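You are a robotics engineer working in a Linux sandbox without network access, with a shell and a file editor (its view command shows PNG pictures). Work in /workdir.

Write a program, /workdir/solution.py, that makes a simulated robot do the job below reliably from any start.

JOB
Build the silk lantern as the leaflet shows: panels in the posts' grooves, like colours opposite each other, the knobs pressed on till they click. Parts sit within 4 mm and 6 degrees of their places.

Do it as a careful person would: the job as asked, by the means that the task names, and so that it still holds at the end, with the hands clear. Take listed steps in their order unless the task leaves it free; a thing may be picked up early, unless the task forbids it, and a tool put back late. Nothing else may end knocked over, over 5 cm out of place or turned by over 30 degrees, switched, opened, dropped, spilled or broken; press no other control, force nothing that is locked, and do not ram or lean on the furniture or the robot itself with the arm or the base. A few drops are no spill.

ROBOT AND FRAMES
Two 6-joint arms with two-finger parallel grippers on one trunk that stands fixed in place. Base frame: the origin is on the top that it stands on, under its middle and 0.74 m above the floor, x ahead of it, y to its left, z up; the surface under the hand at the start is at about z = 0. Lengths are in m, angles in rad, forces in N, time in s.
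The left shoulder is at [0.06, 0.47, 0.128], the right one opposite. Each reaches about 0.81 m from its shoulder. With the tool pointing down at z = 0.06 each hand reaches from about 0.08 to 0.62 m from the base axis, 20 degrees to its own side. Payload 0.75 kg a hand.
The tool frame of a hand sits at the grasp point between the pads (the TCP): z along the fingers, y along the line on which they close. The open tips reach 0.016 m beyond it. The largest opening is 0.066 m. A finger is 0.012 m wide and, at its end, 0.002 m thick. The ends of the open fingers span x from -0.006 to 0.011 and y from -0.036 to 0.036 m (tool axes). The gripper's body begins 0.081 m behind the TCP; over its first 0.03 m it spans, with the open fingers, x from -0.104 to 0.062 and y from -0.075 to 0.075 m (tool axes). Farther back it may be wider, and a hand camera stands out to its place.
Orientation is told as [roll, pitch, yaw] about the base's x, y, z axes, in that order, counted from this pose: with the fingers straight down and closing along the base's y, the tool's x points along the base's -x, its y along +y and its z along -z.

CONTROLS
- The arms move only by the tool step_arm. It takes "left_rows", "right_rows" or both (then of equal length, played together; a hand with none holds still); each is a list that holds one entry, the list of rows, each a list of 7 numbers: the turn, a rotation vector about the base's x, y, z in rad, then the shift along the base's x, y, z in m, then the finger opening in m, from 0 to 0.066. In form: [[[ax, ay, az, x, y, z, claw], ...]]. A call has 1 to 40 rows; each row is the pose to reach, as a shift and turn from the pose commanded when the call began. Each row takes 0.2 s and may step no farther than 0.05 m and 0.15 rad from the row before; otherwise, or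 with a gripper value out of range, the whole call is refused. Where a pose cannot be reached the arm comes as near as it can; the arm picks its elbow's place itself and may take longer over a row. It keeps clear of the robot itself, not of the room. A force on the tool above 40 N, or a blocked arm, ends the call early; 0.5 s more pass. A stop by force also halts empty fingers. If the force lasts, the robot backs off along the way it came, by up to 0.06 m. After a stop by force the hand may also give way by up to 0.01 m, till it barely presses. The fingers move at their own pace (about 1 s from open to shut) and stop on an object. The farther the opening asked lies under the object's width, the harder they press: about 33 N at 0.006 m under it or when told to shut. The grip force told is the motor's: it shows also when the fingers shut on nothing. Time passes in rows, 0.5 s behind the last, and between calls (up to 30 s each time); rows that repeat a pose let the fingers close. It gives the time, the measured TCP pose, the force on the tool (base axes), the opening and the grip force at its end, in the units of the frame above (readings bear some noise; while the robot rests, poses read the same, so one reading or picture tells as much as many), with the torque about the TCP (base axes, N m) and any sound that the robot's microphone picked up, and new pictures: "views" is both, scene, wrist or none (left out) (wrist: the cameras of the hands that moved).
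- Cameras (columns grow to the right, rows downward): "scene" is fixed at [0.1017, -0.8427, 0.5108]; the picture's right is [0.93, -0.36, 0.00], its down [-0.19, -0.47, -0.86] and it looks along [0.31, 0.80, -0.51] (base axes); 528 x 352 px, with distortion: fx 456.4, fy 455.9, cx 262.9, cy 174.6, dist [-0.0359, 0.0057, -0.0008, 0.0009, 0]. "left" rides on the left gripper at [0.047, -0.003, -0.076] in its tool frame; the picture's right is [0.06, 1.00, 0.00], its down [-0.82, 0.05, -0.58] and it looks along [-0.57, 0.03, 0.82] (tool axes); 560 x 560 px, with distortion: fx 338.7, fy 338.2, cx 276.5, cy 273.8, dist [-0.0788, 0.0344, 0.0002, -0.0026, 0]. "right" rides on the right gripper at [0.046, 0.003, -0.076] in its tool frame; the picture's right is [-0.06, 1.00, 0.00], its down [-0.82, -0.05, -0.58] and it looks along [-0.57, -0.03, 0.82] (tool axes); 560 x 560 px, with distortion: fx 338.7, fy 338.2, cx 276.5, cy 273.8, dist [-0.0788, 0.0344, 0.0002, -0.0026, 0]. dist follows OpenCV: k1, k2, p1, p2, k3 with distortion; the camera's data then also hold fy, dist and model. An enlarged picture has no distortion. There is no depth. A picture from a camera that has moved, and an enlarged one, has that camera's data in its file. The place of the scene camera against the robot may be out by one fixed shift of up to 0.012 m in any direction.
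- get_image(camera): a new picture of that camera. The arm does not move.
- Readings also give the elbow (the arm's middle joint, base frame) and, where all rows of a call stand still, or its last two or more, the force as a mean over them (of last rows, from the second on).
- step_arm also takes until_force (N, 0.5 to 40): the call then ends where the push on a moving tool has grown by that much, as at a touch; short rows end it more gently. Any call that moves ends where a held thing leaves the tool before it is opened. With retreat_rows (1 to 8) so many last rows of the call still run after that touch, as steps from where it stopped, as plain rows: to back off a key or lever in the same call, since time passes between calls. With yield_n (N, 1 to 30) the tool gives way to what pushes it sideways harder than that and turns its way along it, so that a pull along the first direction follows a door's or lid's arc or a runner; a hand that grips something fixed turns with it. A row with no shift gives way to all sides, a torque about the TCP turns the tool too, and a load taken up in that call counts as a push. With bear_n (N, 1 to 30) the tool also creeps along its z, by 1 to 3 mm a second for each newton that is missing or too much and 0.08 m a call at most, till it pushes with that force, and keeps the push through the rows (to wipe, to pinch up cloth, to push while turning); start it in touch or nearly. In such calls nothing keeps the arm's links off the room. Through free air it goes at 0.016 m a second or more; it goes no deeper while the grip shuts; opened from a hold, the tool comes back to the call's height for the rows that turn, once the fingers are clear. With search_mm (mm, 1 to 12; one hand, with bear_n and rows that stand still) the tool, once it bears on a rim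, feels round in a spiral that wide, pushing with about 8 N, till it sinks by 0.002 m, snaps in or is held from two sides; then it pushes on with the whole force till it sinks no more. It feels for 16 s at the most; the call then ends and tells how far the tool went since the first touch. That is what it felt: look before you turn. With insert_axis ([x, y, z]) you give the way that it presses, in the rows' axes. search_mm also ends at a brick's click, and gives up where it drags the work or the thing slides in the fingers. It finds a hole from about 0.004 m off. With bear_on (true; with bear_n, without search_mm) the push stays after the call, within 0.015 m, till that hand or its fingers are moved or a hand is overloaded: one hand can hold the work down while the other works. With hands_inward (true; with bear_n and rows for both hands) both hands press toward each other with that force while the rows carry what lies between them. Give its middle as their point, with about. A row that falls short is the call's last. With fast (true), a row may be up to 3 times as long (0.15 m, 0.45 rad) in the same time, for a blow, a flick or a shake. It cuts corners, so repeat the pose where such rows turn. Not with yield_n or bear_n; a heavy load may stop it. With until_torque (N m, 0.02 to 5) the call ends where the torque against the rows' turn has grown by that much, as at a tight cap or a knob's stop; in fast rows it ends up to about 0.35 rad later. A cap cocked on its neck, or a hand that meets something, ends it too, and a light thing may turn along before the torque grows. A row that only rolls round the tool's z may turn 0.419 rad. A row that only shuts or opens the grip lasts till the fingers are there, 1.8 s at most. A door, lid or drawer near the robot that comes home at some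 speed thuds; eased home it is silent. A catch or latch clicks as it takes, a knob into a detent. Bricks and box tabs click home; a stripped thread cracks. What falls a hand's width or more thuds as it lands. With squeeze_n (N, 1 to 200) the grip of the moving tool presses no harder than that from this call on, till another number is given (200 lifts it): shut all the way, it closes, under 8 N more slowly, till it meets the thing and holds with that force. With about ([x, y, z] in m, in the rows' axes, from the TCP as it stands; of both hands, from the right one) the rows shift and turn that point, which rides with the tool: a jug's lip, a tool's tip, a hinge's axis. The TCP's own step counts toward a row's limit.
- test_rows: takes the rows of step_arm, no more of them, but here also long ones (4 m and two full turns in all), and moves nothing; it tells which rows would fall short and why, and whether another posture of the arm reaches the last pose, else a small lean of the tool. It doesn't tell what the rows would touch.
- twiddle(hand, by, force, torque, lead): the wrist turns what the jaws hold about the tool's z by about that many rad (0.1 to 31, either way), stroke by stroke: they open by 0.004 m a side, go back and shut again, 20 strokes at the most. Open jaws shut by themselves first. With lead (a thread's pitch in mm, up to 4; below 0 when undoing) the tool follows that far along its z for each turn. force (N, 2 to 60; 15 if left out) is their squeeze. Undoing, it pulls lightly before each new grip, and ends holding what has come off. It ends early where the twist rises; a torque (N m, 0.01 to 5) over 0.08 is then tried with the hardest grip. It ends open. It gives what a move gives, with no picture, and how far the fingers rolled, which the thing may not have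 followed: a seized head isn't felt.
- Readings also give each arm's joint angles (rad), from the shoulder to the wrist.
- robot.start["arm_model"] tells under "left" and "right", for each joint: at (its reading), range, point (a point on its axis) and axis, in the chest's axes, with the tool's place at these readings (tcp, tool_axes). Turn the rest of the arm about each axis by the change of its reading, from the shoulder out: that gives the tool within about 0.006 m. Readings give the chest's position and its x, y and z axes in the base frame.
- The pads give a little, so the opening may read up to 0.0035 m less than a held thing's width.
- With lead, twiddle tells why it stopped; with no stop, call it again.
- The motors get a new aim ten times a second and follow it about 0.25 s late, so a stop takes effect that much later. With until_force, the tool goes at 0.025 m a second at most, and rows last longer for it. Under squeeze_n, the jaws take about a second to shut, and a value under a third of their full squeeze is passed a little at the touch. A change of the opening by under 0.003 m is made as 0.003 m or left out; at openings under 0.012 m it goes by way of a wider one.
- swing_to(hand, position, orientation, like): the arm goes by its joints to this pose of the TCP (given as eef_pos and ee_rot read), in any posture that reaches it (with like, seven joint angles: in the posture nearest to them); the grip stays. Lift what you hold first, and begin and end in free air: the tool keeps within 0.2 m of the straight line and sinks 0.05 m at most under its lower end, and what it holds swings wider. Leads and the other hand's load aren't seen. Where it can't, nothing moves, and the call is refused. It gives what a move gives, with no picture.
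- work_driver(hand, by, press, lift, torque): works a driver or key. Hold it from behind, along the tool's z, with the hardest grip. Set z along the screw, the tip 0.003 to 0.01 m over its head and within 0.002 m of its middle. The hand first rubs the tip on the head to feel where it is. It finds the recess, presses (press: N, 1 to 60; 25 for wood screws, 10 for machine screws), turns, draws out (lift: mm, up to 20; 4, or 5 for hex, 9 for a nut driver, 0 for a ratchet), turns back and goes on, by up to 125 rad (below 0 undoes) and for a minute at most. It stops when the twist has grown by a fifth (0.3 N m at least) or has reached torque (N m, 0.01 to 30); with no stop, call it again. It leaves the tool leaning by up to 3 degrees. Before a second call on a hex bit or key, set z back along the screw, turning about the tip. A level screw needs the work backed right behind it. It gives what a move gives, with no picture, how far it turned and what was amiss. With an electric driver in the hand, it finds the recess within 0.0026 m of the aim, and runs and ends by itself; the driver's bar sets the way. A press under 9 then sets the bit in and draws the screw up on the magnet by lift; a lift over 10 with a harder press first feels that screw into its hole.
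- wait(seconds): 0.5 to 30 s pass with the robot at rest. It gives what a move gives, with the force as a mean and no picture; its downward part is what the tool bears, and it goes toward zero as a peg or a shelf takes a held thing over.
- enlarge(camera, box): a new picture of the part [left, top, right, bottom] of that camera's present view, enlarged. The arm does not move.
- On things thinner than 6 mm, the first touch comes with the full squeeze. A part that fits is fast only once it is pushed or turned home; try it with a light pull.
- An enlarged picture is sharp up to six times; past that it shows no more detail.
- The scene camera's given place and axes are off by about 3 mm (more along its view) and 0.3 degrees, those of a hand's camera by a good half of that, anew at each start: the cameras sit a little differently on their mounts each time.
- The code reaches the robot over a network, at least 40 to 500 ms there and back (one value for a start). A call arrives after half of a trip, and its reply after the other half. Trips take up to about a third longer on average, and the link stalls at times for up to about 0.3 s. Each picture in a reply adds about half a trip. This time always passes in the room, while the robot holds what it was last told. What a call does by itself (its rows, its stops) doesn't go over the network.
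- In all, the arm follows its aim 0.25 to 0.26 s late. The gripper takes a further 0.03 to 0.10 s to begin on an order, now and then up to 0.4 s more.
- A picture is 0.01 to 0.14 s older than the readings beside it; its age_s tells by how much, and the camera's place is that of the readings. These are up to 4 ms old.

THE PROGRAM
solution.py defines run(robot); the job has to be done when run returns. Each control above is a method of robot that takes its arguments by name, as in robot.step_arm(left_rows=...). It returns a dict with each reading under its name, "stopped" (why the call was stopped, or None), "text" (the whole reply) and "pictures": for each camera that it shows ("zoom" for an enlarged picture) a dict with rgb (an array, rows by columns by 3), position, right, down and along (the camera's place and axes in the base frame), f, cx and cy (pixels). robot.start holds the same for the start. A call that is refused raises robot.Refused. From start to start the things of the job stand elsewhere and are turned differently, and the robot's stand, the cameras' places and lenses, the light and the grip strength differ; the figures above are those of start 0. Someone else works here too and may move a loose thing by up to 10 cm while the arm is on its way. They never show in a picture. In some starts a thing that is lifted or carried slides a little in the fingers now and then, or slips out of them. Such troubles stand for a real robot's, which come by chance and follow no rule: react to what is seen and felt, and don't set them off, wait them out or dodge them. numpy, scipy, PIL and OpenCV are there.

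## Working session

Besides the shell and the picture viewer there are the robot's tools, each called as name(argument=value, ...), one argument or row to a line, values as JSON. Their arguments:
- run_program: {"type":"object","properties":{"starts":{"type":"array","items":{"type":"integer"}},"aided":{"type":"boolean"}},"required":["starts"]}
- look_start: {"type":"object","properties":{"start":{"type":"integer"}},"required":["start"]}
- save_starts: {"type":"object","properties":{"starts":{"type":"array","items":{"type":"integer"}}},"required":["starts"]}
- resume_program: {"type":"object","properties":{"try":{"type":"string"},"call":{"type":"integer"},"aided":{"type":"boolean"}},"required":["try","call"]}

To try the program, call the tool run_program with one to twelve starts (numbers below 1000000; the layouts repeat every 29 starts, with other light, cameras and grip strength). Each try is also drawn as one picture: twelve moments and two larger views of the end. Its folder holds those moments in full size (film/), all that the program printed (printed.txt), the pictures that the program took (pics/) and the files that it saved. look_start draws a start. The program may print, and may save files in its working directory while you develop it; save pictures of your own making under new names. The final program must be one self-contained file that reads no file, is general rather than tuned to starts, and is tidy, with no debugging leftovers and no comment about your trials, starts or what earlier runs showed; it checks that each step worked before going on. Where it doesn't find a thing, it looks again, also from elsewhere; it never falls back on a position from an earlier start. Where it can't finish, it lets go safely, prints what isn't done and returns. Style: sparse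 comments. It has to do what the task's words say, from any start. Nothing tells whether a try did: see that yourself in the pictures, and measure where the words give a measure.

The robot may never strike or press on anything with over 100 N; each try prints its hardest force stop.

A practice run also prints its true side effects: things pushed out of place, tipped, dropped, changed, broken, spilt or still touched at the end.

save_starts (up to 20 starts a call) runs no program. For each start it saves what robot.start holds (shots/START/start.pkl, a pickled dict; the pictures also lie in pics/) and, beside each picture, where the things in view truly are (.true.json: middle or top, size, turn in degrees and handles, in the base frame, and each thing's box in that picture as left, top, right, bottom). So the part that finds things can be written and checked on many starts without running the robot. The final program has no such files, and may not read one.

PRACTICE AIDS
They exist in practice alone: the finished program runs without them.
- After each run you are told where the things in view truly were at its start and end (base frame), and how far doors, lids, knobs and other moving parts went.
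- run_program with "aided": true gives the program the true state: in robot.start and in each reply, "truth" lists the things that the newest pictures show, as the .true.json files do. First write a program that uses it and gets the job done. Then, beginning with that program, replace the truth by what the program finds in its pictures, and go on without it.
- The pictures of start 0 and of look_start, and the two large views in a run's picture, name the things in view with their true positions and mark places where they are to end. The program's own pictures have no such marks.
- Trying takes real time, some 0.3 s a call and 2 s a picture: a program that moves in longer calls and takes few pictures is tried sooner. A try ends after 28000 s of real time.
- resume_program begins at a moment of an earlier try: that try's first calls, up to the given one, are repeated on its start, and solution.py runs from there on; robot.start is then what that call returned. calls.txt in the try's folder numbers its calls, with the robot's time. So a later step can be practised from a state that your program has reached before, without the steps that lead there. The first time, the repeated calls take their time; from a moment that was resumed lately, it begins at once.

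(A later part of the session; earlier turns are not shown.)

```bash
cd /workdir && cat src/p2_vision.py
```

```text
# ---------------------------------------------------------------- the estimate

class Node:
    """A frame whose pose in its parent is being estimated."""

    def __init__(self, world, name, parent, T, sigma=(), shape=None):
        self.name, self.parent, self.T, self.shape = name, parent, T, shape
        self.part = world.grow(sigma)
        world.nodes.append(self)

    def local(self):
        return self.T

    def pose(self):
        return self.local() if self.parent is None else self.parent.pose() @ self.local()

    def own_twists(self):
        return adjoint(self.pose())

    def twists(self, size):
        J = np.zeros((6, size)) if self.parent is None else self.parent.twists(size)
        if self.part.stop > self.part.start:
            J[:, self.part] = self.own_twists()
        return J

    def nudge(self, d):
        self.T = self.T @ pose(d[3:], rot_of(d[:3]))

    def within(self, other):
        return self is other or (self.parent is not None and self.parent.within(other))


class ToolNode(Node):
    """The true tool: joint offsets, sag under gravity and loose play on top of the readings."""

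    OFFSET = np.array([1.2, 1.0, 1.0, 2.6, 2.0, 2.4]) * DEG
    SAG = np.array([0.8, 0.8, 0.8, 1.0]) * DEG
    PLAY = np.array([0.06, 0.05, 0.06, 0.12, 0.12, 0.12]) * DEG

    def __init__(self, world, name, parent, chain, q):
        super().__init__(world, name, parent, np.zeros(16), np.r_[self.OFFSET, self.SAG, self.PLAY])
        self.chain, self.q = chain, q

    def loads(self, q):
        """The weight that joints 1 to 4 bear, about 1 at most."""
        T, axes, points = self.chain.links(q)
        masses = np.array([(points[1] + points[2]) / 2, (points[2] + points[3]) / 2, points[3] + 0.09 * T[:3, 2]])
        arms = masses[None] - points[1:5, None]
        moments = axes[1:5, None, 1] * arms[..., 0] - axes[1:5, None, 0] * arms[..., 1]
        return (moments * [[0.8, 1.0, 1.2], [0, 2.2, 2.6], [0, 0, 11], [0, 0, 11]]).sum(1)

    def terms(self, q):
        return np.c_[np.eye(6), np.eye(6)[:, 1:5] * self.loads(q), np.eye(6)]

    def true_joints(self, q):
        return q + self.terms(q) @ self.T

    def local(self):
        return self.chain.forward(self.true_joints(self.q))

    def own_twists(self):
        _, axes, points = self.chain.links(self.true_joints(self.q))
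        return adjoint(self.parent.pose()) @ np.r_[axes.T, np.cross(points, axes).T] @ self.terms(self.q)

    def nudge(self, d):
        self.T = self.T + d

    def pose_at(self, q):
        return self.parent.pose() @ self.chain.forward(self.true_joints(q))

    def joints_for(self, T, margin=None):
        """The readings at which the tool truly has this pose."""
        true = self.chain.solve(inv(self.parent.pose()) @ T)
        q = true - self.terms(true) @ self.T
        q = true - self.terms(q) @ self.T
        fits = margin is None or (self.chain.room(q) >= margin and true[2] > self.chain.bend + 0.1)
        return q if fits else None


class World:
    def __init__(self):
        self.nodes, self.P, self.keep_out = [], np.zeros((0, 0)), {}

    def grow(self, sigma):
        n = len(self.P)
        self.P = np.pad(self.P, (0, len(sigma)))
        self.P[n:, n:] = np.diag(np.square(sigma))
        return slice(n, len(self.P))

    def place(self, node, parent, T, sigma):
        """Starts afresh with a node at the pose T in this parent."""
        node.parent, node.T = parent, T
        self.P[node.part] = self.P[:, node.part] = 0
        self.P[node.part, node.part] = np.diag(np.square(sigma))

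    def doubt(self, node, sigma, about=None):
        """Widens a node's uncertainty; about is the frame of sigma, as a pose in the node."""
        A = np.eye(6) if about is None else adjoint(about)
        self.P[node.part, node.part] += A @ np.diag(np.square(sigma)) @ A.T

    def joints_moved(self, tool, q):
        keep = np.exp(-(np.abs(q - tool.q) / 0.08 + norm(q - tool.q) / 0.3) ** 2)
        play = slice(tool.part.stop - 6, tool.part.stop)
        self.P[play] *= keep[:, None]
        self.P[:, play] *= keep
        self.P[play, play] += np.diag((1 - keep ** 2) * tool.PLAY ** 2)
        tool.T = np.r_[tool.T[:-6], tool.T[-6:] * keep]
        tool.q = q

    def nudge(self, d):
        for node in self.nodes:
            if d[node.part].any():
                node.nudge(d[node.part])

    def snapshot(self):
        return self.P.copy(), [(node, node.parent, node.T, node.shape) for node in self.nodes]

    def restore(self, saved):
        self.P[:len(saved[0]), :len(saved[0])] = saved[0]
        for node, node.parent, node.T, node.shape in saved[1]:
            pass

    def relative(self, node, to):
        """How the state moves a node as seen from another, in that one's axes."""
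        return adjoint(inv(to.pose())) @ (node.twists(len(self.P)) - to.twists(len(self.P)))

    def bodies(self):
        return [node for node in self.nodes if node.shape is not None]


# ---------------------------------------------------------------- pictures

# Lightness, redness and yellowness of log colours, against the table top.
TONE = np.array([[1 / 3, 1 / 3, 1 / 3], [2.5, -2.5, 0], [0, 1.5, -1.5]])
LOOKS = np.array([[0, 0, 0], [-0.65, 0.2, -0.1], [-0.5, 0.3, 1.0], [0.15, -0.2, -0.17], [-0.2, 0.5, 0.7],
                  [-0.35, 0.76, -0.48], [-0.55, -1.25, -0.28], [-1.2, -0.28, -0.3], [0, 0, 0], [-0.4, 0, -0.4]])


def above(value, limit, soft):
    return np.clip((value - limit) / (2 * soft) + 0.5, 0, 1)


def likeness(tones, stuff):
    light, red, yellow = np.moveaxis(tones, -1, 0)
    rosy = red - yellow
    if stuff in (TABLE, PINE):
        return above(0.13, np.abs(rosy), 0.04) * above(yellow, -0.1, 0.04) * above(0.3, yellow, 0.1)
    if stuff == WOOD:
        return above(rosy, 0.12, 0.05) * above(0.75, rosy, 0.1) * above(-0.03, light, 0.05)
    if stuff in (BRASS, FLAME):
        return above(yellow, 0.35, 0.15) * above(0.1, rosy, 0.1) * above(red, -0.5, 0.1)
    if stuff == WAX:
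        return above(-0.09, yellow, 0.04) * above(light, -0.3, 0.15) * above(0.16, np.abs(rosy), 0.05)
    if stuff == SILK:
        return np.maximum(likeness(tones, PINK), likeness(tones, TEAL))
    if stuff == PINK:
        return above(rosy, 0.75, 0.15) * above(-0.1, yellow, 0.1)
    if stuff == TEAL:
        return above(-0.6, red, 0.15) * above(0.1, yellow, 0.1)
    return above(-0.5, light, 0.15) * above(0.14, rosy, 0.05) * above(-0.12, yellow, 0.05)


class View:
    def __init__(self, picture, camera):
        self.camera, self.rgb = camera, np.ascontiguousarray(picture['rgb'])
        self.image = self.rgb.astype(np.float32) + 10
        self.f = np.array([picture['f'], picture.get('fy', picture['f'])], float)
        self.c = np.array([picture['cx'], picture['cy']], float)
        self.k = np.array(picture.get('dist', np.zeros(5)), float)
        self.size = np.array(self.rgb.shape[1::-1])
        self.slopes, self.maps = {}, {}
        self.q = camera.parent.q
        self.tones = np.log(self.image) @ TONE.T.astype(np.float32)

    def pose(self):
        return self.camera.parent.pose_at(self.q) @ self.camera.T

    def balance(self, world):
        """Notes what the fingers hide, and takes the table's colour as zero."""
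        grid = np.stack(np.meshgrid(*(np.arange(2, n, 4) for n in self.size)), -1)
        rays, bodies, T = self.rays(grid.reshape(-1, 2)), world.bodies(), self.pose()
        depth, who, _ = cast(bodies, T, rays, -1.5 * MM)
        robot = np.array([b.shape.stuff[0] == BLACK or b.within(self.camera.parent) for b in bodies] + [False])[who]
        self.open = cv2.resize((~robot).reshape(grid.shape[:2]).astype(np.float32), tuple(self.size))
        x, y, _ = apply(T, rays * depth[:, None]).T
        tones = self.tones[2::4, 2::4].reshape(-1, 3)[(who < 0) & (x > 0.1) & (x < 0.52) & (np.abs(y + 0.17) < 0.38)]
        known = self.camera.table
        if len(known) >= 3:
            tones = tones[norm(tones[:, 1:] - np.median(known, 0)[1:]) < 0.15]
        if len(tones) > 400:
            middle = np.median(tones, 0)
            middle = np.median(tones[np.argsort(norm(tones - middle))[:len(tones) * 2 // 3]], 0)
            known.append(middle)
        self.tones = self.tones - np.float32(known[-1] if known else np.median(self.tones, (0, 1)))
        return self

    def map(self, stuff):
        if stuff not in self.maps:
            self.maps[stuff] = likeness(cv2.GaussianBlur(self.tones, (0, 0), 0.8), stuff).astype(np.float32)
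        return self.maps[stuff]

    def distort(self, xy):
        x, y, k = xy[..., 0], xy[..., 1], self.k
        r2 = x * x + y * y
        g = 1 + k[0] * r2 + k[1] * r2 * r2
        return np.stack([x * g + 2 * k[2] * x * y + k[3] * (r2 + 2 * x * x),
                         y * g + k[2] * (r2 + 2 * y * y) + 2 * k[3] * x * y], -1)

    def pixels(self, points):
        """From points in the camera's axes."""
        return self.distort(np.clip(points[..., :2] / np.maximum(points[..., 2:], 1e-3), -3, 3)) * self.f + self.c

    def rays(self, pixels):
        xy = seen = (np.asarray(pixels, float) - self.c) / self.f
        for _ in range(5):
            xy = xy + seen - self.distort(xy)
        return np.concatenate([xy, np.ones_like(xy[..., :1])], -1)

    def inside(self, pixels, margin=4):
        return ((pixels >= margin) & (pixels <= self.size - 1 - margin)).all(-1)

    def slope(self, blur):
        if blur not in self.slopes:
            tones = cv2.GaussianBlur(self.tones, (0, 0), blur)
            self.slopes[blur] = [cv2.Sobel(tones, cv2.CV_32F, *d, scale=blur * 2.5 / 8) for d in ((1, 0), (0, 1))]
        return self.slopes[blur]


def pick_up(image, pixels):
    pixels = pixels.astype(np.float32)
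    return cv2.remap(image, pixels[..., 0], pixels[..., 1], cv2.INTER_LINEAR, borderMode=cv2.BORDER_REPLICATE)


def cast(bodies, camera_pose, rays, shrink=0.0):
    """Depth, body number and material that each ray meets first; the table's number is -1."""
    down = -(rays @ camera_pose[2, :3])
    depth = np.where(down > 1e-3, (camera_pose[2, 3] + 2 * MM) / np.maximum(down, 1e-3), 9.0)
    who, stuff = np.full(len(rays), -1), np.full(len(rays), TABLE)
    along = unit(rays)
    for number, body in enumerate(bodies):
        T, shape = inv(body.pose()) @ camera_pose, body.shape
        middle = (shape.middle - T[:3, 3]) @ T[:3, :3]
        near = np.flatnonzero(middle @ middle - np.maximum(along @ middle, 0) ** 2 < shape.radius ** 2)
        if not len(near):
            continue
        out = shape.planes[..., :3] @ T[:3, 3] + shape.planes[..., 3] + shrink
        rate = (rays[near] @ T[:3, :3].T @ shape.planes[..., :3].reshape(-1, 3).T).reshape(-1, *out.shape) + 1e-12
        t = -out / rate
        enter, leave = np.where(rate < 0, t, -9).max(2), np.where(rate > 0, t, 9).min(2)
        enter = np.where((enter < leave) & (enter > 0.02), enter, 9)
        hit = enter.min(1) < depth[near]
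        depth[near[hit]], who[near[hit]] = enter.min(1)[hit], number
        stuff[near[hit]] = shape.stuff[enter.argmin(1)[hit]]
    return depth, who, stuff


def segments(shape, T):
    """The shape's edges and outlines for a pose T in the camera, with a group number for each."""
    rows, groups = [shape.edges], [np.arange(len(shape.edges))]
    for points, slack in shape.rounds:
        seen = apply(T, points)
        if seen[:, 2].min() > 0.01:
            hull = points[cv2.convexHull((seen[:, :2] / seen[:, 2:]).astype(np.float32), returnPoints=False)[:, 0]]
            rows.append(np.c_[hull, np.roll(hull, -1, 0), np.tile([0, 0, 0, slack, 0, 1], (len(hull), 1))])
            run = (np.roll(hull, -1, 0) - hull) @ T[:2, :3].T
            groups.append(sum(map(len, groups)) + ((np.arctan2(run[:, 1], run[:, 0]) + np.pi) // 1.6).astype(int))
    return np.concatenate(rows), np.concatenate(groups)


class Marks:
    """Points on the edges of one body that a view should show."""

    def __init__(self, world, view, body, gap=5.0, clear=3.0):
        self.view, self.body = view, body
        camera = view.camera.pose()
        T = inv(camera) @ body.pose()
        rows, groups = segments(body.shape, T)
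        a, b = apply(T, rows[:, :3]), apply(T, rows[:, 3:6])
        length = np.minimum(norm(view.pixels(a) - view.pixels(b)), 2000) / gap
        ends = np.cumsum(length)
        at = np.arange(0.5, ends[-1] if len(ends) else 0)
        e = np.searchsorted(ends, at)
        t = 1 - (ends[e] - at) / length[e]
        za, zb = np.maximum(a[e, 2], 0.01), np.maximum(b[e, 2], 0.01)
        t = t * za / (t * za + (1 - t) * zb)
        rows, groups = rows[e], groups[e]
        points = rows[:, :3] + t[:, None] * (rows[:, 3:6] - rows[:, :3])
        seen = apply(T, points)
        pixels = view.pixels(seen)
        keep = view.inside(pixels, 5) & (seen[:, 2] > 0.02)
        rows, groups, points, seen, pixels = (v[keep] for v in (rows, groups, points, seen, pixels))
        along = unit(view.pixels(seen + 0.1 * MM * unit(rows[:, 3:6] - rows[:, :3]) @ T[:3, :3].T) - pixels)
        normal = along[:, ::-1] * (-1, 1)

        bodies = world.bodies()
        me = bodies.index(body)
        depth = seen[:, 2]
        free = cast(bodies, camera, seen / depth[:, None], 0.25 * MM)[0] > depth - 1.2 * MM
        sides = np.concatenate([pixels - clear * normal, pixels + clear * normal])
        far, who, stuff = (v.reshape(2, -1) for v in cast(bodies, camera, view.rays(sides)))
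        free &= ~((who != me) & (far < depth - 3 * MM)).any(0) & (who == me).any(0)
        free &= (rows[:, 10] == 0) | ((who == me).all(0) & (stuff[0] != stuff[1]))
        expect = LOOKS[stuff[1]] - LOOKS[stuff[0]]
        darker = ((view.pixels(seen + 0.1 * MM * rows[:, 6:9] @ T[:3, :3].T) - pixels) * normal).sum(1)
        hinted = (stuff[0] == stuff[1]) & rows[:, 6:9].any(1)
        expect[hinted] = np.outer(-np.sign(darker[hinted]), X)
        self.points, self.normal, self.groups = points[free], normal[free], groups[free]
        self.expect, self.slack = unit(expect[free]), (rows[:, 9] * view.f[0] / depth)[free]
        self.doubt = np.where(hinted[free], 0, np.where(self.expect.any(1), 0.2, 1))
        self.share = np.bincount(self.groups)[self.groups] * rows[free, 11] if free.any() else np.zeros(0)

    def __len__(self):
        return len(self.points)

    def project(self):
        """Pixels, and how they move with a twist of the body in the camera's axes."""
        p = apply(inv(self.view.camera.pose()) @ self.body.pose(), self.points)
        x, y, w = p[:, 0] / p[:, 2], p[:, 1] / p[:, 2], 1 / p[:, 2]
        J = np.array([[-x * y, 1 + x * x, -y, w, 0 * w, -x * w], [-1 - y * y, x * y, x, 0 * w, w, -y * w]])
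        return self.view.pixels(p), J.transpose(2, 0, 1) * self.view.f[0]

    def strength(self, step, chosen=slice(None)):
        """step holds the change of tone across each mark, marks first."""
        return np.maximum((step * self.expect[chosen, None]).sum(-1), self.doubt[chosen, None] * norm(step))

    def measure(self, reach):
        """Finds the edges that cross each mark's normal within reach (px)."""
        self.origin = self.project()[0]
        steps = np.arange(-reach - 2, reach + 3)
        line = self.origin[:, None] + steps[:, None] * self.normal[:, None]
        along = self.normal[:, None, ::-1] * (1, -1)
        colours = sum(pick_up(self.view.image, line + o * along) for o in (-2, -0.7, 0.7, 2)) / 4
        level = cv2.GaussianBlur(colours, (9, 1), 2)
        g = self.strength(((colours[:, 2:] - colours[:, :-2]) / level[:, 1:-1]) @ TONE.T)
        before, peak, after = g[:, :-2], g[:, 1:-1], g[:, 2:]
        top = (peak >= before) & (peak > after) & self.view.inside(line[:, 2:-2], 2)
        self.offsets = steps[2:-2] + np.where(top, 0.5 * (before - after) / np.minimum(before - 2 * peak + after, -1e-6), 0)
        self.weights = top * peak ** 3 / (peak ** 3 + 0.11 ** 3) * (0.6 + 0.4 * np.tanh(2 * peak))

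    def match(self, width):
        """Each mark's miss and its weight, at this tolerance (px)."""
        pixels, J = self.project()
        miss = self.offsets - ((pixels - self.origin) * self.normal).sum(1)[:, None]
        w = self.weights * np.exp(-0.5 * miss ** 2 / (width ** 2 + self.slack ** 2)[:, None])
        total = w.sum(1)
        self.quality = w.max(1)
        return (w * miss).sum(1) / (total + 1e-9), total / (total + 0.15), np.einsum('ni,nij->nj', self.normal, J)

    def information(self, width):
        miss, weight, J = self.match(width)
        weight = weight / (0.4 ** 2 + 0.5 * self.share * (0.15 ** 2 + self.slack ** 2))
        return J.T @ (J * weight[:, None]), J.T @ (weight * miss)

    def search(self, cover, rounds=5, count=900):
        """The twist, drawn from the covariance cover, that lays the marks best on the picture's edges."""
        chosen = RNG.permutation(len(self))[:110]
        pixels, J = (v[chosen] for v in self.project())
        values, vectors = np.linalg.eigh(cover)
        root = vectors * np.sqrt(np.maximum(values, 0))
        J = J @ root
        scale, axes = np.linalg.eigh(np.einsum('nij,nik->jk', J, J) / len(J))
        scale = np.sqrt(np.maximum(scale, 1e-6))
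        normal = self.normal[chosen, None]
        z = RNG.normal(size=(3 * count, 6)) * np.where(scale > 1.5, 1.3, 0)
        z[0] = 0
        for blur in np.array([5.0, 3.0, 3.0, 1.6, 1.6])[-rounds:]:
            at = pixels[:, None] + (J @ axes @ z.T).transpose(0, 2, 1)
            gx, gy = (pick_up(s, at) for s in self.view.slope(blur))
            across, lengthwise = gx * normal[..., :1] + gy * normal[..., 1:], gx * normal[..., 1:] - gy * normal[..., :1]
            g = np.maximum(self.strength(across, chosen) - 0.7 * norm(lengthwise), 0)
            score = (g / (g + 0.25)).mean(0) - 0.004 * (z ** 2).sum(1)
            best = z[np.argsort(-score)[:count // 20]]
            z = np.repeat(best, 20, 0)
            z[1:] += RNG.normal(size=(len(z) - 1, 6)) * np.minimum(0.5 * blur / scale, 0.6)
        return root @ axes @ best[0]


def fit(world, views, bodies):
    """Fits the bodies to the views. Gives, for each, the share of its marks that lie on edges and their number."""
    size = len(world.P)
    moved, eye = np.zeros(size), np.eye(size)

    def settle(marks, widths, P, moved):
        for width in widths:
            H, g = np.zeros((size, size)), np.zeros(size)
            for m in marks:
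                A = world.relative(m.body, m.view.camera)
                h, pull = m.information(width)
                H += A.T @ h @ A
                g += A.T @ pull
            d = np.linalg.solve(eye + P @ H, P @ g - moved)
            world.nudge(d)
            moved = moved + d
        P = np.linalg.solve(eye + P @ H, P)
        return (P + P.T) / 2, moved

    P = world.P
    for view, body in itertools.product(views, bodies):
        m = Marks(world, view, body)
        if len(m) < 8:
            continue
        A = world.relative(body, view.camera)
        cover, J = A @ P @ A.T, m.project()[1]
        doubt = np.sqrt(np.einsum('nij,jk,nik->', J, cover, J) / len(m))
        d = np.zeros(size)
        if doubt > 2.5:
            d = P @ A.T @ np.linalg.solve(cover + 1e-14 * np.eye(6), m.search(cover, 5 if doubt > 8 else 4))
            world.nudge(d)
            m = Marks(world, view, body)
        if len(m):
            m.measure(8)
            P, d = settle([m], (2.2, 1.6, 1.2, 1.0), P, d)
        moved += d
    marks = [m for m in (Marks(world, view, body) for view in views for body in bodies) if len(m)]
    for m in marks:
        m.measure(5)
    if marks:
        world.P, _ = settle(marks, (1.2, 0.9, 0.7, 0.7), world.P, moved)
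    found = {}
    for body in bodies:
        mine = [m for m in marks if m.body is body]
        for m in mine:
            m.match(1.0)
        quality = np.concatenate([m.quality for m in mine] + [[]])
        found[body] = (float((quality > 0.25).mean()) if len(quality) else 0.0, len(quality))
    return found


def colour_match(world, view, body):
    """The share of the body's expected pixels that have its colours, and how many pixels those are."""
    T = view.pose()
    seen = apply(inv(T) @ body.pose(), body.shape.cloud)
    if seen[:, 2].max() < 0.02:
        return 0.0, 0
    pixels = view.pixels(seen[seen[:, 2] > 0.01])
    low, high = np.clip([pixels.min(0), pixels.max(0)], 0, view.size - 1)
    pixels, bodies = RNG.uniform(low, high, (1200, 2)), world.bodies()
    _, who, stuff = cast(bodies, T, view.rays(pixels), 0.5 * MM)
    mine = who == bodies.index(body)
    total = sum(pick_up(view.map(s), pixels[None, mine & (stuff == s)]).sum() for s in set(stuff[mine]))
    return total / max(mine.sum(), 1), int(mine.mean() * np.prod(high - low))


# ---------------------------------------------------------------- finding things on the table

CELL = 2.5 * MM


def pattern(parts, heights, only=None):
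    """Level cuts through (shape, pose) parts: where the chief material is (+) and just is not (-)."""
    reach = int((max(norm(apply(T, shape.cloud)[:, :2]).max() for shape, T in parts) + 0.022) / CELL)
    grid = np.stack(np.meshgrid(*[np.arange(-reach, reach + 1) * CELL] * 2), -1)
    cuts = []
    for z in heights:
        points = np.concatenate([grid, np.full((*grid.shape[:2], 1), z)], -1)
        gap = np.concatenate([(apply(inv(T), points) @ shape.planes[..., :3].transpose(0, 2, 1)[:, None]
                               + shape.planes[:, None, None, :, 3]).max(-1) for shape, T in parts])
        stuffs = np.concatenate([shape.stuff for shape, _ in parts])
        gap = {s: gap[stuffs == s].min(0) for s in set(stuffs) if only in (None, s)}
        areas = {s: g < (-1.5 * MM if g.min() < -4 * MM else 1.3 * MM) for s, g in gap.items()}
        stuff, inner = max(areas.items(), key=lambda item: item[1].sum())
        away = cv2.distanceTransform((~inner).astype(np.uint8), cv2.DIST_L2, 5) * CELL
        outer = (away > 7 * MM) & (away < 18 * MM)
        cuts.append((stuff, z, (inner / inner.sum() - outer / outer.sum()).astype(np.float32)))
    return cuts


class Plan:
    """The views laid over each other on level planes."""

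    def __init__(self, views, low=(0.0, -0.66), high=(0.76, 0.32)):
        self.views, self.cuts = views, {}
        self.grid = np.stack(np.meshgrid(*(np.arange(a, b, CELL) for a, b in zip(low, high))), -1).astype(np.float32)
        self.barred = self.grid[..., 1] > 0.25

    def level(self, z):
        return np.concatenate([self.grid, np.full_like(self.grid[..., :1], z)], -1)

    def bar(self, shape, T):
        self.barred |= shape.distance(apply(inv(T), self.level(5 * MM))) < 0

    def cut(self, stuff, z):
        if (stuff, z) not in self.cuts:
            total, count = 0, 0
            for view in self.views:
                seen = apply(inv(view.pose()), self.level(z))
                pixels = view.pixels(seen)
                weight = view.inside(pixels, 2) * (seen[..., 2] > 0.05) * pick_up(view.open, pixels)
                total, count = total + weight * pick_up(view.map(stuff), pixels), count + weight
            self.cuts[stuff, z] = (total / np.maximum(count + 0.3 * (len(self.views) > 1), 1)).astype(np.float32)
        return self.cuts[stuff, z]

    def search(self, cuts, yaws=(0.0,), count=6, apart=0.025):
        """The best places for a pattern, as (score, pose)."""
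        scores = np.zeros((len(yaws), *self.grid.shape[:2]), np.float32)
        for stuff, z, kernel in cuts:
            for score, yaw in zip(scores, yaws):
                turn = cv2.getRotationMatrix2D((len(kernel) // 2,) * 2, -yaw / DEG, 1)
                score += cv2.filter2D(self.cut(stuff, z), -1, cv2.warpAffine(kernel, turn, kernel.shape),
                                      borderType=cv2.BORDER_CONSTANT) / len(cuts)
        best, found = np.where(self.barred, -9, scores.max(0)), []
        for _ in range(count):
            i, j = np.unravel_index(best.argmax(), best.shape)
            found.append((float(best[i, j]), pose(np.r_[self.grid[i, j], 0], rot_z(yaws[scores[:, i, j].argmax()]))))
            best[norm(self.grid - self.grid[i, j]) < apart] = -9
        return found
```

```bash
cd /workdir && cat src/p3_arm.py
```

```text
# ---------------------------------------------------------------- the arms

WIDE = 0.066
FAR = 0.05


def read_pose(reply, side):
    return pose(reply[side + '_eef_pos'], Rotation.from_euler('xyz', reply[side + '_ee_rot']).as_matrix() @ TOOL_DOWN)


def picture_pose(picture):
    U, _, V = np.linalg.svd(np.array([picture['right'], picture['down'], picture['along']], float).T)
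    return pose(picture['position'], U @ V)


def gaps(shape, poses, others):
    """The distance, up to FAR, from a shape at each of these poses to the other (shape, pose) pairs."""
    gap = np.full(len(poses), FAR)
    for other, T in others:
        rel = inv(T) @ poses
        R, p = rel[:, :3, :3], rel[:, :3, 3]
        near = other.distance(R @ shape.middle + p) < shape.radius + FAR
        near[near] = shape.distance(((other.middle - p[near])[:, None] @ R[near])[:, 0]) < other.radius + FAR if near.any() else []
        if near.any():
            R, p = R[near], p[near, None]
            both = np.minimum(other.distance(shape.cloud @ R.transpose(0, 2, 1) + p).min(1),
                              shape.distance((other.cloud - p) @ R).min(1))
            gap[near] = np.minimum(gap[near], both)
    return gap


class Arm:
    """Moves one arm by joint angles, leading each joint by as much as weight and friction hold it back."""

    STICK = np.array([2.8, 6.9, 4.8, 3.6, 3.5, 2.8]) * 1e-3
    DROOP = np.array([0, 20.0, 7.5, 8.5, 7.0, 0]) * 1e-3

    def __init__(self, robot, world, side):
        self.robot, self.world, self.side = robot, world, side
        self.chain = Chain(robot.start, side)
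        self.command, self.in_step = read_pose(robot.start, side), False
        self.q = self.chain.solve(self.command)
        stand = Node(world, 'stand', None, pose(), spread(0.3, 2.5))
        self.tool = ToolNode(world, side, stand, self.chain, self.q)
        mount = inv(self.command) @ picture_pose(robot.start['pictures'][side])
        self.camera = Node(world, 'camera', self.tool, mount, spread(0.2, (1.8, 1.8, 3)))
        self.camera.table = []
        self.fingers = [Node(world, 'finger', self.tool, pose(), shape=finger_shape(s)) for s in (-1, 1)]
        self.palm = Node(world, 'palm', self.tool, pose(), shape=palm_shape())
        self.links = [Node(world, 'link', None, pose(), shape=plain_shape((-42, -45, -45), (42, 45, 300), BLACK)) for _ in 'ab']
        self.learned, self.way = np.zeros((2, 6)), np.zeros(6)
        self.claw, self.held = WIDE, None
        self.note(robot.start)

    def note(self, reply):
        self.reply = reply
        q = self.chain.solve(read_pose(reply, self.side))
        self.world.joints_moved(self.tool, q)
        self.stand_at(q, reply[self.side + '_opening'])

    def stand_at(self, q, opening):
        self.q = self.tool.q = q
        self.opening = opening
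        for sign, finger in zip((-1, 1), self.fingers):
            finger.T = pose(Y * sign * opening / 2)
        for link, T in zip(self.links, self.link_poses(q)):
            link.T = T

    @contextlib.contextmanager
    def imagine(self, q, opening):
        before = self.q, self.opening
        self.stand_at(q, opening)
        try:
            yield
        finally:
            self.stand_at(*before)

    def link_poses(self, q):
        _, axes, points = self.chain.links(q)
        along = unit(points[2:4] - points[1:3])
        return [pose(p, np.c_[np.cross(axes[1], z), axes[1], z]) for p, z in zip(points[1:3], along)]

    def pose(self):
        return self.tool.pose()

    def lead(self, q, way):
        droop = np.r_[0, self.tool.loads(q), 0] * self.DROOP
        learned = self.learned.mean(0) + way * (self.learned[1] - self.learned[0]) / 2
        return way * (self.STICK + 0.32 * np.abs(droop)) - droop + learned

    def resume(self):
        """Sets the commanded pose anew, since it is unknown at the start and after a stop."""
        T = self.chain.forward(self.q + self.lead(self.q, 0))
        angles = Rotation.from_matrix(T[:3, :3] @ TOOL_DOWN.T).as_euler('xyz')
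        try:
            self.note(self.robot.swing_to(hand=self.side, position=T[:3, 3].tolist(), orientation=angles.tolist(),
                                          like=list(self.reply[self.side + '_joint angles'])))
        except self.robot.Refused:
            return
        self.command, self.in_step = T, not self.reply['stopped']

    def send(self, commands, **options):
        """Plays commanded joint angles, a row each. False if the call was stopped."""
        commands = self.spaced(commands)
        for first in range(0, len(commands), 40):
            poses = [self.chain.forward(q) for q in commands[first:first + 40]]
            back = self.command[:3, :3].T
            rows = [np.r_[turn_of(T[:3, :3] @ back), T[:3, 3] - self.command[:3, 3], self.claw].tolist() for T in poses]
            self.note(self.robot.step_arm(**{self.side + '_rows': [rows]}, **options))
            self.command = poses[-1]
            if self.reply['stopped'] or 'out of reach' in self.reply['text']:
                self.command, self.in_step = read_pose(self.reply, self.side), False
                return False
        return True

    def spaced(self, commands):
        """Adds rows wherever one would step too far."""
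        out, last = [], self.chain.solve(self.command)
        for q in commands:
            A, B = self.chain.forward(last), self.chain.forward(q)
            count = max(norm(B[:3, 3] - A[:3, 3]) / 0.042, norm(turn_of(inv(A) @ B)) / 0.13, np.abs(q - last).max() / 0.13, 1)
            out += list(np.linspace(last, q, int(np.ceil(count)) + 1)[1:])
            last = q
        return out

    def follow(self, path, step=0.03, learn=0.5, rest=0, **options):
        """Goes through the joint angles of path in rows of at most step (m), easing in and out."""
        points = [self.q]
        for q in path:
            A, B = self.chain.forward(points[-1]), self.chain.forward(q)
            count = max(norm(B[:3, 3] - A[:3, 3]) / step, norm(q - points[-1]) / min(0.11, 8 * step), 1)
            leg = np.linspace(points[-1], q, int(np.ceil(count)) + 1)
            if step > 0.012 and np.abs(leg[1] - leg[0]).max() > 0.02 and len(path) < 8:
                leg = np.r_[leg[:1], [0.6 * leg[0] + 0.4 * leg[1]], leg[1:-1], q + np.outer((0.45, 0.15, 0), leg[-2] - q)]
            points += list(leg[1:])
        way, commands = self.way, []
        for before, q in zip(points, points[1:]):
            way = np.clip(way + (q - before) / 0.8e-3, -1, 1)
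            commands.append(q + self.lead(q, way))
        self.way = way
        arrived = self.send(commands + commands[-1:] * rest, **options)
        if arrived and self.in_step:
            miss = learn * np.clip(points[-1] - self.q, -0.012, 0.012) * np.abs(way)
            self.learned = np.clip(self.learned + miss * np.where(np.array([way < 0, way > 0]), 1, 0.3), -0.02, 0.02)
        return arrived

    def grip(self, claw, squeeze=200):
        self.claw = claw
        self.note(self.robot.step_arm(**{self.side + '_rows': [[[0, 0, 0, 0, 0, 0, claw]] * 2]}, squeeze_n=squeeze))

    def straight(self, T, step=0.012, **options):
        """Moves the tool along a straight line, as far as it reaches."""
        A = self.pose()
        for share in (1, 0.8, 0.6, 0.4, 0.2):
            path = self.line(A, blend(A, T, share), -0.03)
            if path is not None:
                return self.follow(path[1:], step, **options) and share == 1
        return False

    def rise(self, height, step=0.012):
        return self.straight(shifted(self.pose(), Z * height), step, learn=0)

    def settle(self, T, points, within, tries=8):
        """Comes down on the pose T until these points of the tool are near their places, seen from above.

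        Each joint arrives the way that it will go on. It sticks and jumps, so this takes a few tries.
        """
        for count in range(tries):
            q = self.tool.joints_for(T)
            down = q - self.tool.joints_for(shifted(T, Z * 4 * MM))
            back = q - np.sign(down) * np.maximum(np.abs(down), 0.005)
            self.follow([back, back, q], step=0.0015, learn=0.6 if count == 0 else 0.3)
            miss = norm((apply(self.pose(), points) - apply(T, points))[:, :2]).max()
            if miss < within * (1 + 0.12 * count):
                break
        return miss

    def look(self):
        self.view = View(self.robot.get_image(camera=self.side)['pictures'][self.side], self.camera).balance(self.world)
        return self.view

    def faces(self, points):
        """Whether the points lie on the camera's side of the fingers."""
        return apply(inv(self.camera.pose()), points.mean(0)) @ (0, 1, -0.15) < 0

    def zoom(self, points, least=110):
        """An enlarged picture round these points, or None if they are out of view."""
        seen = apply(inv(self.camera.pose()), points)
        pixels = self.view.pixels(seen)
        pixels = pixels[self.view.inside(pixels, 0) & (seen[:, 2] > 0)]
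        if not len(pixels):
            return None
        size = np.clip(np.ptp(pixels, axis=0).max() + 30, least, self.view.size.min())
        corner = np.clip((pixels.min(0) + pixels.max(0) - size) / 2, 0, self.view.size - size)
        box = [int(v) for v in (*corner, *(corner + size))]
        view = View(self.robot.enlarge(camera=self.side, box=box)['pictures']['zoom'], self.camera)
        return view.balance(self.world)

    # ------------------------------------------------------------ free paths

    def hand(self, T, opening):
        """The (shape, pose) of the fingers and the palm, with the tool at T."""
        return [(f.shape, T @ pose(Y * sign * opening / 2)) for f, sign in zip(self.fingers, (-1, 1))] + [(self.palm.shape, T)]

    def clearance(self, qs, ignore=(), opening=None, load=None, floor=0.0):
        """How far the arm is from everything at each of these joint angles. load is (body, its pose in the tool)."""
        if load is None and self.held and self.held not in ignore:
            load = self.held, self.held.T
        tools = np.array([self.tool.pose_at(q) for q in qs])
        links = np.array([self.link_poses(q) for q in qs])
        hand = self.hand(tools, self.opening if opening is None else opening)
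        parts = [(*piece, extra) for piece, extra in zip(hand, (0, 0, 6 * MM))] + [(self.links[1].shape, links[:, 1], 10 * MM)]
        if load:
            parts.append((load[0].shape, tools @ load[1], 0))
        others = [(b.shape, b.pose()) for b in self.world.bodies()
                  if not (b.within(self.tool) or b in self.links or b in ignore or (load and b is load[0]))]
        others += self.world.keep_out.values()
        gap = np.full(len(qs), FAR)
        for shape, poses, extra in parts:
            lowest = (poses[:, 2, :3] @ shape.cloud.T).min(1) + poses[:, 2, 3]
            gap = np.minimum(gap, np.minimum(gaps(shape, poses, others), lowest - floor) - extra)
        return gap

    def route(self, goal, margin=0.022):
        """A joint path to the goal that keeps clear of things, and high where it can."""
        ends = np.array([self.q, goal])
        for floor in (0.07, 0.03, 0.0):
            if (self.clearance(ends, floor=floor) >= np.minimum(self.clearance(ends), margin)).all():
                break
        end_gaps = self.clearance(ends, floor=floor)

        def free(a, b):
            qs = np.linspace(a, b, int(norm(a - b) / 0.035) + 2)
            away = np.maximum(norm(qs[:, None] - ends) - 0.15, 0)
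            need = np.minimum((end_gaps - 1.5 * MM + 0.04 * away).min(1), margin)
            return all((self.clearance(qs[k::4], floor=floor) >= need[k::4]).all() for k in (2, 0, 1, 3) if k < len(qs))

        if free(*ends):
            return [goal]
        trees = [[[self.q]], [[goal]]]
        for count in range(600):
            mine, other = trees[count % 2], trees[1 - count % 2]
            if count < 40 or RNG.random() < 0.3:
                T = self.chain.forward(mine[RNG.integers(len(mine))][-1])
                q = self.chain.solve(shifted(T, RNG.normal(size=3) * 0.03 + Z * RNG.uniform(0, 0.15)))
            else:
                q = ends[0] + RNG.random() * (ends[1] - ends[0]) + RNG.normal(size=6) * 0.4
            q = np.clip(q, self.chain.low + 0.06, self.chain.high - 0.06)
            branch = min(mine, key=lambda path: norm(path[-1] - q))
            q = branch[-1] + (q - branch[-1]) * min(1, 0.6 / (norm(q - branch[-1]) + 1e-9))
            if not free(branch[-1], q):
                continue
            mine.append(branch + [q])
            rest = min(other, key=lambda path: norm(path[-1] - q))
            if free(q, rest[-1]):
                path = (mine[-1] + rest[::-1])[::1 if count % 2 == 0 else -1]
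                short = path[:1]
                while len(path) > 1:
                    k = next(k for k in range(len(path) - 1, 0, -1) if k == 1 or free(path[0], path[k]))
                    path = path[k:]
                    short.append(path[0])
                return short[1:]
        raise Trouble('no free way for the %s arm' % self.side)

    def travel(self, goal):
        if not self.in_step:
            self.resume()
        return self.follow(self.route(goal), learn=0.25)

    def strain(self, T):
        """How awkward a pose is for the arm; infinite where it is out of reach."""
        true = self.chain.solve(inv(self.tool.parent.pose()) @ T)
        q = true - self.tool.T[:6]
        room = np.minimum(q - self.chain.low, self.chain.high - q)
        if room.min() < 0.035:
            return np.inf
        return np.exp(-room / (0.1, 0.1, 0.15, 0.1, 0.08, 0.15)).sum() + 0.1 * q[3] ** 2 + 0.02 * q[5] ** 2

    def line(self, A, B, margin=0.0):
        """Joint angles along a straight line of the tool, or None where it is out of reach."""
        count = int(max(norm(B[:3, 3] - A[:3, 3]) / 0.015, norm(turn_of(inv(A) @ B)) / 0.1)) + 1
        qs = [self.tool.joints_for(blend(A, B, t), margin) for t in np.linspace(0, 1, count + 1)]
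        if any(q is None for q in qs) or np.abs(np.diff(qs, axis=0)).max() > 0.5:
            return None
        return qs

    def viewpoint(self, target, distance, way=-Z, within=30 * DEG, floor=0.07, ignore=()):
        """Joint angles from which the camera sees the target along about this way."""
        aim = self.camera.T[:3, :3] @ unit([0, -0.2, 1])
        out = target - self.chain.shoulder
        found = []
        for lean, side, roll, scale in RNG.uniform((-1.4, -0.5, -2.9, 0.88), (0.3, 0.5, 2.9, 1.12), (900, 4)):
            R = rot_z(np.arctan2(out[1], out[0])) @ rot_y(lean) @ rot_x(side) @ rot_z(roll) @ TOOL_DOWN
            off = np.arccos(np.clip(R @ aim @ unit(way), -1, 1))
            if off < within:
                q = self.tool.joints_for(pose(target - R @ (aim * distance * scale + self.camera.T[:3, 3]), R), 0.1)
                if q is not None:
                    found.append((2 * off + 0.35 * norm(q - self.q) + 2 * abs(scale - 1), q))
        for _, q in sorted(found, key=lambda pair: pair[0])[:60]:
            if self.clearance([q], floor=floor)[0] > 0.03 and self.sees(q, target, ignore):
                return q
        return None

    def sees(self, q, target, ignore):
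        camera = self.tool.pose_at(q) @ self.camera.T
        others = [b for b in self.world.bodies() if not (b.within(self.tool) or b in self.links or b in ignore)]
        ray = apply(inv(camera), target)
        return cast(others, camera, ray[None] / ray[2])[0][0] > ray[2] - 0.015
```

```bash
cd /workdir && cat src/p6_job.py
```

```text
# ---------------------------------------------------------------- the job

class Dropped(Trouble):
    """The part is not in the hand."""


SEATED = {'candle': spread((0.2, 0.2, 1), (0.4, 0.4, 1)), 'post': spread((0.15, 0.15, 1), (0.2, 0.2, 0.3)),
          'panel': spread((0.3, 0.1, 0.3), (0.6, 0.5, 0.3)), 'frame': spread((0.2, 0.2, 0.5), (0.7, 0.7, 0.4)),
          'knob': spread((1, 1, 1), (0.6, 0.6, 0.5))}
SLID = spread((0.1, 2.5, 0.1), (1.5, 0.05, 2))
WOBBLE = spread((0.25, 0.25, 0.2), (0.1, 0.1, 0.1))
BLURRED = spread((0.3, 0.5, 0.3), (0.1, 0.1, 0.3))
LEANING = {name: spread((0.5, 0, 0), 0) * (name == 'panel') for name in KINDS}
NUDGED = spread((0.01, 0.01, 0.3), (0.5, 0.5, 0.01))


class Builder(Scene):

    def built(self):
        return [self.base] + [seat.part for seat in self.seats if seat.part]

    # ------------------------------------------------------------ taking

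    def take(self, arm, part, G):
        """Picks a part up by the grasp G. False if it turns out to be elsewhere."""
        kind = KINDS[part.name]
        arm.claw = kind.open
        reach = Reach(arm)
        height = next((h for h in (0.06, 0.045) if reach.strain(part.pose() @ G, h) < 2
                       and reach.free(part.pose() @ G, h, kind.open, part)), kind.lift)
        arm.travel(arm.tool.joints_for(shifted(part.pose() @ G, Z * height)))
        for height in (0.022, 0.0):
            before = part.pose()
            score = self.track([arm.look()], part, [LEANING[part.name] + ON_TABLE * k for k in (0.3, 1, 2.5)])
            if score is not None and score < 1.1 or norm((part.pose() - before)[:3, 3]) > 0.02:
                arm.rise(0.04)
                return False
            arm.straight(shifted(part.pose() @ G, Z * (height + 3 * MM)), 0.008)
        miss = arm.settle(part.pose() @ G, np.zeros((1, 3)), 0.9 * MM, 3)
        arm.grip(0.0, kind.squeeze)
        say('grip', part.name, arm.opening / MM, miss / MM, (inv(G) @ inv(part.pose()) @ arm.pose())[:3, 3] / MM)
        if abs(arm.opening - kind.width + MM) > 3.2 * MM:
            arm.grip(kind.open)
            arm.rise(0.05)
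            return False
        self.hold(arm, part, G)
        return True

    def hold(self, arm, part, G):
        """Takes a part to be where the closed pads put it."""
        seen, meant = inv(arm.pose()) @ part.pose(), inv(G)
        slide = (seen @ G)[:3, 3] * (1, 0, 1)
        tip = turn_of(seen @ G)[1]
        self.world.place(part, arm.tool, pose(slide, rot_y(tip)) @ meant, np.zeros(6))
        loose = 1.5 if part.name in ('knob', 'candle') else 0.3
        self.world.doubt(part, spread((loose, 1, 0.3), (0.8, 0.3, 0.8)), G)
        arm.held = part

    def check_grip(self, arm):
        if arm.opening < KINDS[arm.held.name].width - 3.8 * MM:
            raise Dropped('the %s slipped out' % arm.held.name)

    def let_go(self, arm, by=0.012):
        part, arm.held = arm.held, None
        self.world.place(part, None, part.pose(), spread(1, 1.5))
        arm.grip(min(WIDE, KINDS[part.name].width + by))

    # ------------------------------------------------------------ seating

    def watch(self, seat):
        """Puts the left camera where it sees a panel's seat from the side."""
        left, right, T = self.left, self.right, seat.pose()
        target = apply(T, Z * seat.depth())
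        out = unit((target - left.chain.shoulder) * (1, 1, 0))
        normal = T[:3, 1] * np.sign(T[:3, 1] @ out)
        low = right.tool.joints_for(shifted(right.pose(), Z * (T[2, 3] - right.held.pose()[2, 3])))
        for way, distance in itertools.product((unit(normal + 0.6 * out), out), (0.27, 0.33)):
            q = left.viewpoint(target + Z * 0.01, distance, unit(way - 0.4 * Z), 22 * DEG, ignore=[right.held])
            if q is not None:
                with right.imagine(low, right.opening):
                    free = left.clearance([q])[0] > 0.03
                if free:
                    left.travel(q)
                    return [left]
        return []

    def sight(self, arm, seat, close=True, watchers=()):
        """Measures the held part against its seat."""
        part, kind, world = arm.held, KINDS[seat.name], self.world
        self.check_grip(arm)
        views, pads = [eye.look() for eye in (arm, *watchers)], inv(part.T) @ pose(Z * 6 * MM)
        saved = world.snapshot()
        for scale in (1, 4):
            world.restore(saved)
            world.doubt(part, SLID * scale, pads)
            world.doubt(self.base, NUDGED * scale)
            for post in seat.supports():
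                world.doubt(post, WOBBLE)
            found = fit(world, views, self.built() + [part])
            if found[part][0] > 0.7:
                break
        say('sight', scale, [(b.name, *f) for b, f in found.items() if f[1]], 'in hand', turn_of(part.T @ self.G) / DEG, (part.T @ self.G)[:3, 3] / MM)
        if close:
            zooms = [arm.zoom(apply(part.pose(), points)) for points in kind.sights if arm.faces(apply(part.pose(), points))]
            zooms += [eye.zoom(apply(seat.pose(), square(0.064, seat.depth()) * (1, 0.2, 1))) for eye in watchers]
            zooms = [zoom for zoom in zooms if zoom]
            world.doubt(part, BLURRED, pads)
            world.doubt(self.base, NUDGED)
            fine = fit(world, zooms, self.built() + [part])
            say('  zoom', [(b.name, *f) for b, f in fine.items() if f[1]], turn_of(part.T @ self.G) / DEG, (part.T @ self.G)[:3, 3] / MM)
        return found[part]

    def seat_it(self, arm, seat, turn):
        part, kind = arm.held, KINDS[seat.name]

        def aim(depth, offset=np.zeros(3)):
            return shifted(seat.pose(depth) @ turn @ inv(part.T), Z * (seat.depth() - depth) + offset)

        def depth_reached():
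            return seat.depth() - apply(inv(seat.pose()) @ part.pose(), kind.feet)[:, 2].max()

        def state():
            return apply(inv(seat.pose() @ turn) @ part.pose(), kind.feet[:2]) / MM - (kind.feet[:2] + Z * seat.depth()) / MM, [turn_of(inv(s.T) @ s.part.T)[:2] / DEG for s in seat.posts]

        height = next((h for h in (0.04, 0.028) if arm.strain(aim(-h)) < 1.5), HOVER)
        arm.travel(arm.tool.joints_for(aim(-height)))
        self.sight(arm, seat, False)
        watchers = self.watch(seat) if seat.name == 'panel' else []
        arm.straight(aim(-10 * MM), 0.006)
        self.sight(arm, seat, True, watchers)
        stages = [d for d in np.array([kind.probe / MM, 13, 25, 45, 70, 95]) * MM if d < seat.depth() - 3 * MM] + [seat.depth()]
        for attempt in range(5):
            offset = np.r_[RNG.normal(size=2), 0] * min(attempt, 4) * 0.1 * MM
            arm.straight(aim(-3 * MM), 0.004)
            self.sight(arm, seat, True, watchers)
            miss = arm.settle(aim(-1.5 * MM, offset), apply(part.T, kind.feet), kind.within)
            say('settled', seat.name, attempt, miss / MM, *state())
            for depth in stages:
                T = shifted(arm.pose(), Z * (depth_reached() - depth)) if depth == stages[0] else aim(depth)
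                arm.straight(T, 0.0015 if depth < 0.015 else 0.004, learn=0)
                felt = depth_reached()
                self.sight(arm, seat, bool(watchers) and depth < 0.03, watchers)
                say('  stage', depth / MM, felt / MM, depth_reached() / MM, *state())
                if depth_reached() < depth - 2.7 * MM:
                    break
            else:
                break
            arm.rise(depth_reached() + 5 * MM, 0.004)
        else:
            raise Trouble('the %s does not go in' % seat.name)
        say('lowered', seat.name, (seat.depth() - depth_reached()) / MM, arm.reply['text'][-200:] if arm.reply['stopped'] else '', arm.reply.get('heard'))
        if watchers:
            self.park(self.left)
        if seat.name == 'knob':
            T = arm.pose()
            for k in range(1, 14):
                arm.follow([arm.tool.joints_for(shifted(T, -Z * 0.002 * k))], step=0.002, learn=0, rest=2)
                say('press', k, (arm.pose() - T)[:3, 3] / MM, arm.reply['right_ft_force'], (seat.depth() - depth_reached()) / MM)
                if arm.reply.get('heard') or arm.reply['stopped']:
                    break
            if not arm.in_step:
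                arm.resume()
            arm.follow([arm.q], learn=0)

    def leave(self, arm, seat, turn):
        part = arm.held
        self.let_go(arm)
        self.world.place(part, self.base, inv(self.base.pose()) @ seat.pose() @ turn, SEATED[seat.name])
        seat.part = part
        arm.rise(0.05, 0.008)
        self.world.doubt(self.base, NUDGED)
        self.track([arm.look()], part, [np.zeros(6)], others=[b for b in self.built() if b is not part])
        say('seated', seat.name, turn_of(inv(seat.T @ turn) @ part.T) / DEG, (inv(seat.T @ turn) @ part.T)[:3, 3] / MM)

    # ------------------------------------------------------------ from hand to hand

    def pass_over(self, part, side, q, G):
        """The left hand fetches a panel and holds it out to the right one."""
        left, right, kind = self.left, self.right, KINDS['panel']
        say('pass', left.tool.pose_at(q)[:3, 3], side[:3, 2], side[:3, 3], G[:3, 2], G[:3, 3])
        if not self.take(left, part, side):
            return False
        left.rise(kind.lift, 0.006)
        self.check_grip(left)
        left.travel(q)
        self.check_grip(left)
        self.world.doubt(part, SLID, side)
        if not self.take(right, part, G):
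            raise Trouble('the right hand missed the panel')
        left.held = None
        left.grip(kind.open)
        left.straight(left.pose() @ pose(-Z * 0.06))
        self.park(left)
        return True

    # ------------------------------------------------------------ the steps

    def install(self, name):
        arm = self.right
        seats = [seat for seat in self.seats if seat.name == name and not seat.part]
        loose = [part for part in self.all(name) if part not in self.built()]
        part = min(loose, key=lambda part: norm(part.pose()[:3, 3] - arm.chain.shoulder))
        if name == 'panel':
            seats = [seat for seat in seats if seat.opposite.part and seat.opposite.part.shape is part.shape] \
                or [seat for seat in seats if not seat.opposite.part]
        plan = next(plans(arm, part, seats, part.pose(), 1.5 if name == 'panel' else np.inf), None)
        meet = None
        if not plan and name == 'panel':
            self.park(arm)
            meet = meeting(self.left, arm, part, plans(arm, part, seats))
            plan = meet[2] if meet else next(plans(arm, part, seats, part.pose()), None)
        if not plan:
            raise Trouble('cannot get the ' + name)
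        self.G, seat, turn = plan
        say('plan', name, self.G[:3, 2])
        if meet:
            if not self.pass_over(part, *meet[:2], self.G):
                raise Trouble('missed the ' + name)
        else:
            if not self.take(arm, part, self.G):
                raise Trouble('missed the ' + name)
            arm.rise(KINDS[name].lift, 0.006)
        self.check_grip(arm)
        self.seat_it(arm, seat, turn)
        self.leave(arm, seat, turn)

    def build(self):
        self.survey()
        self.seats = lantern_seats(self.base)
        for seat in self.seats:
            self.install(seat.name)
        for arm in (self.right, self.left):
            self.park(arm)


def run(robot):
    try:
        Builder(robot).build()
    except Trouble as trouble:
        print('Not done:', trouble)
```

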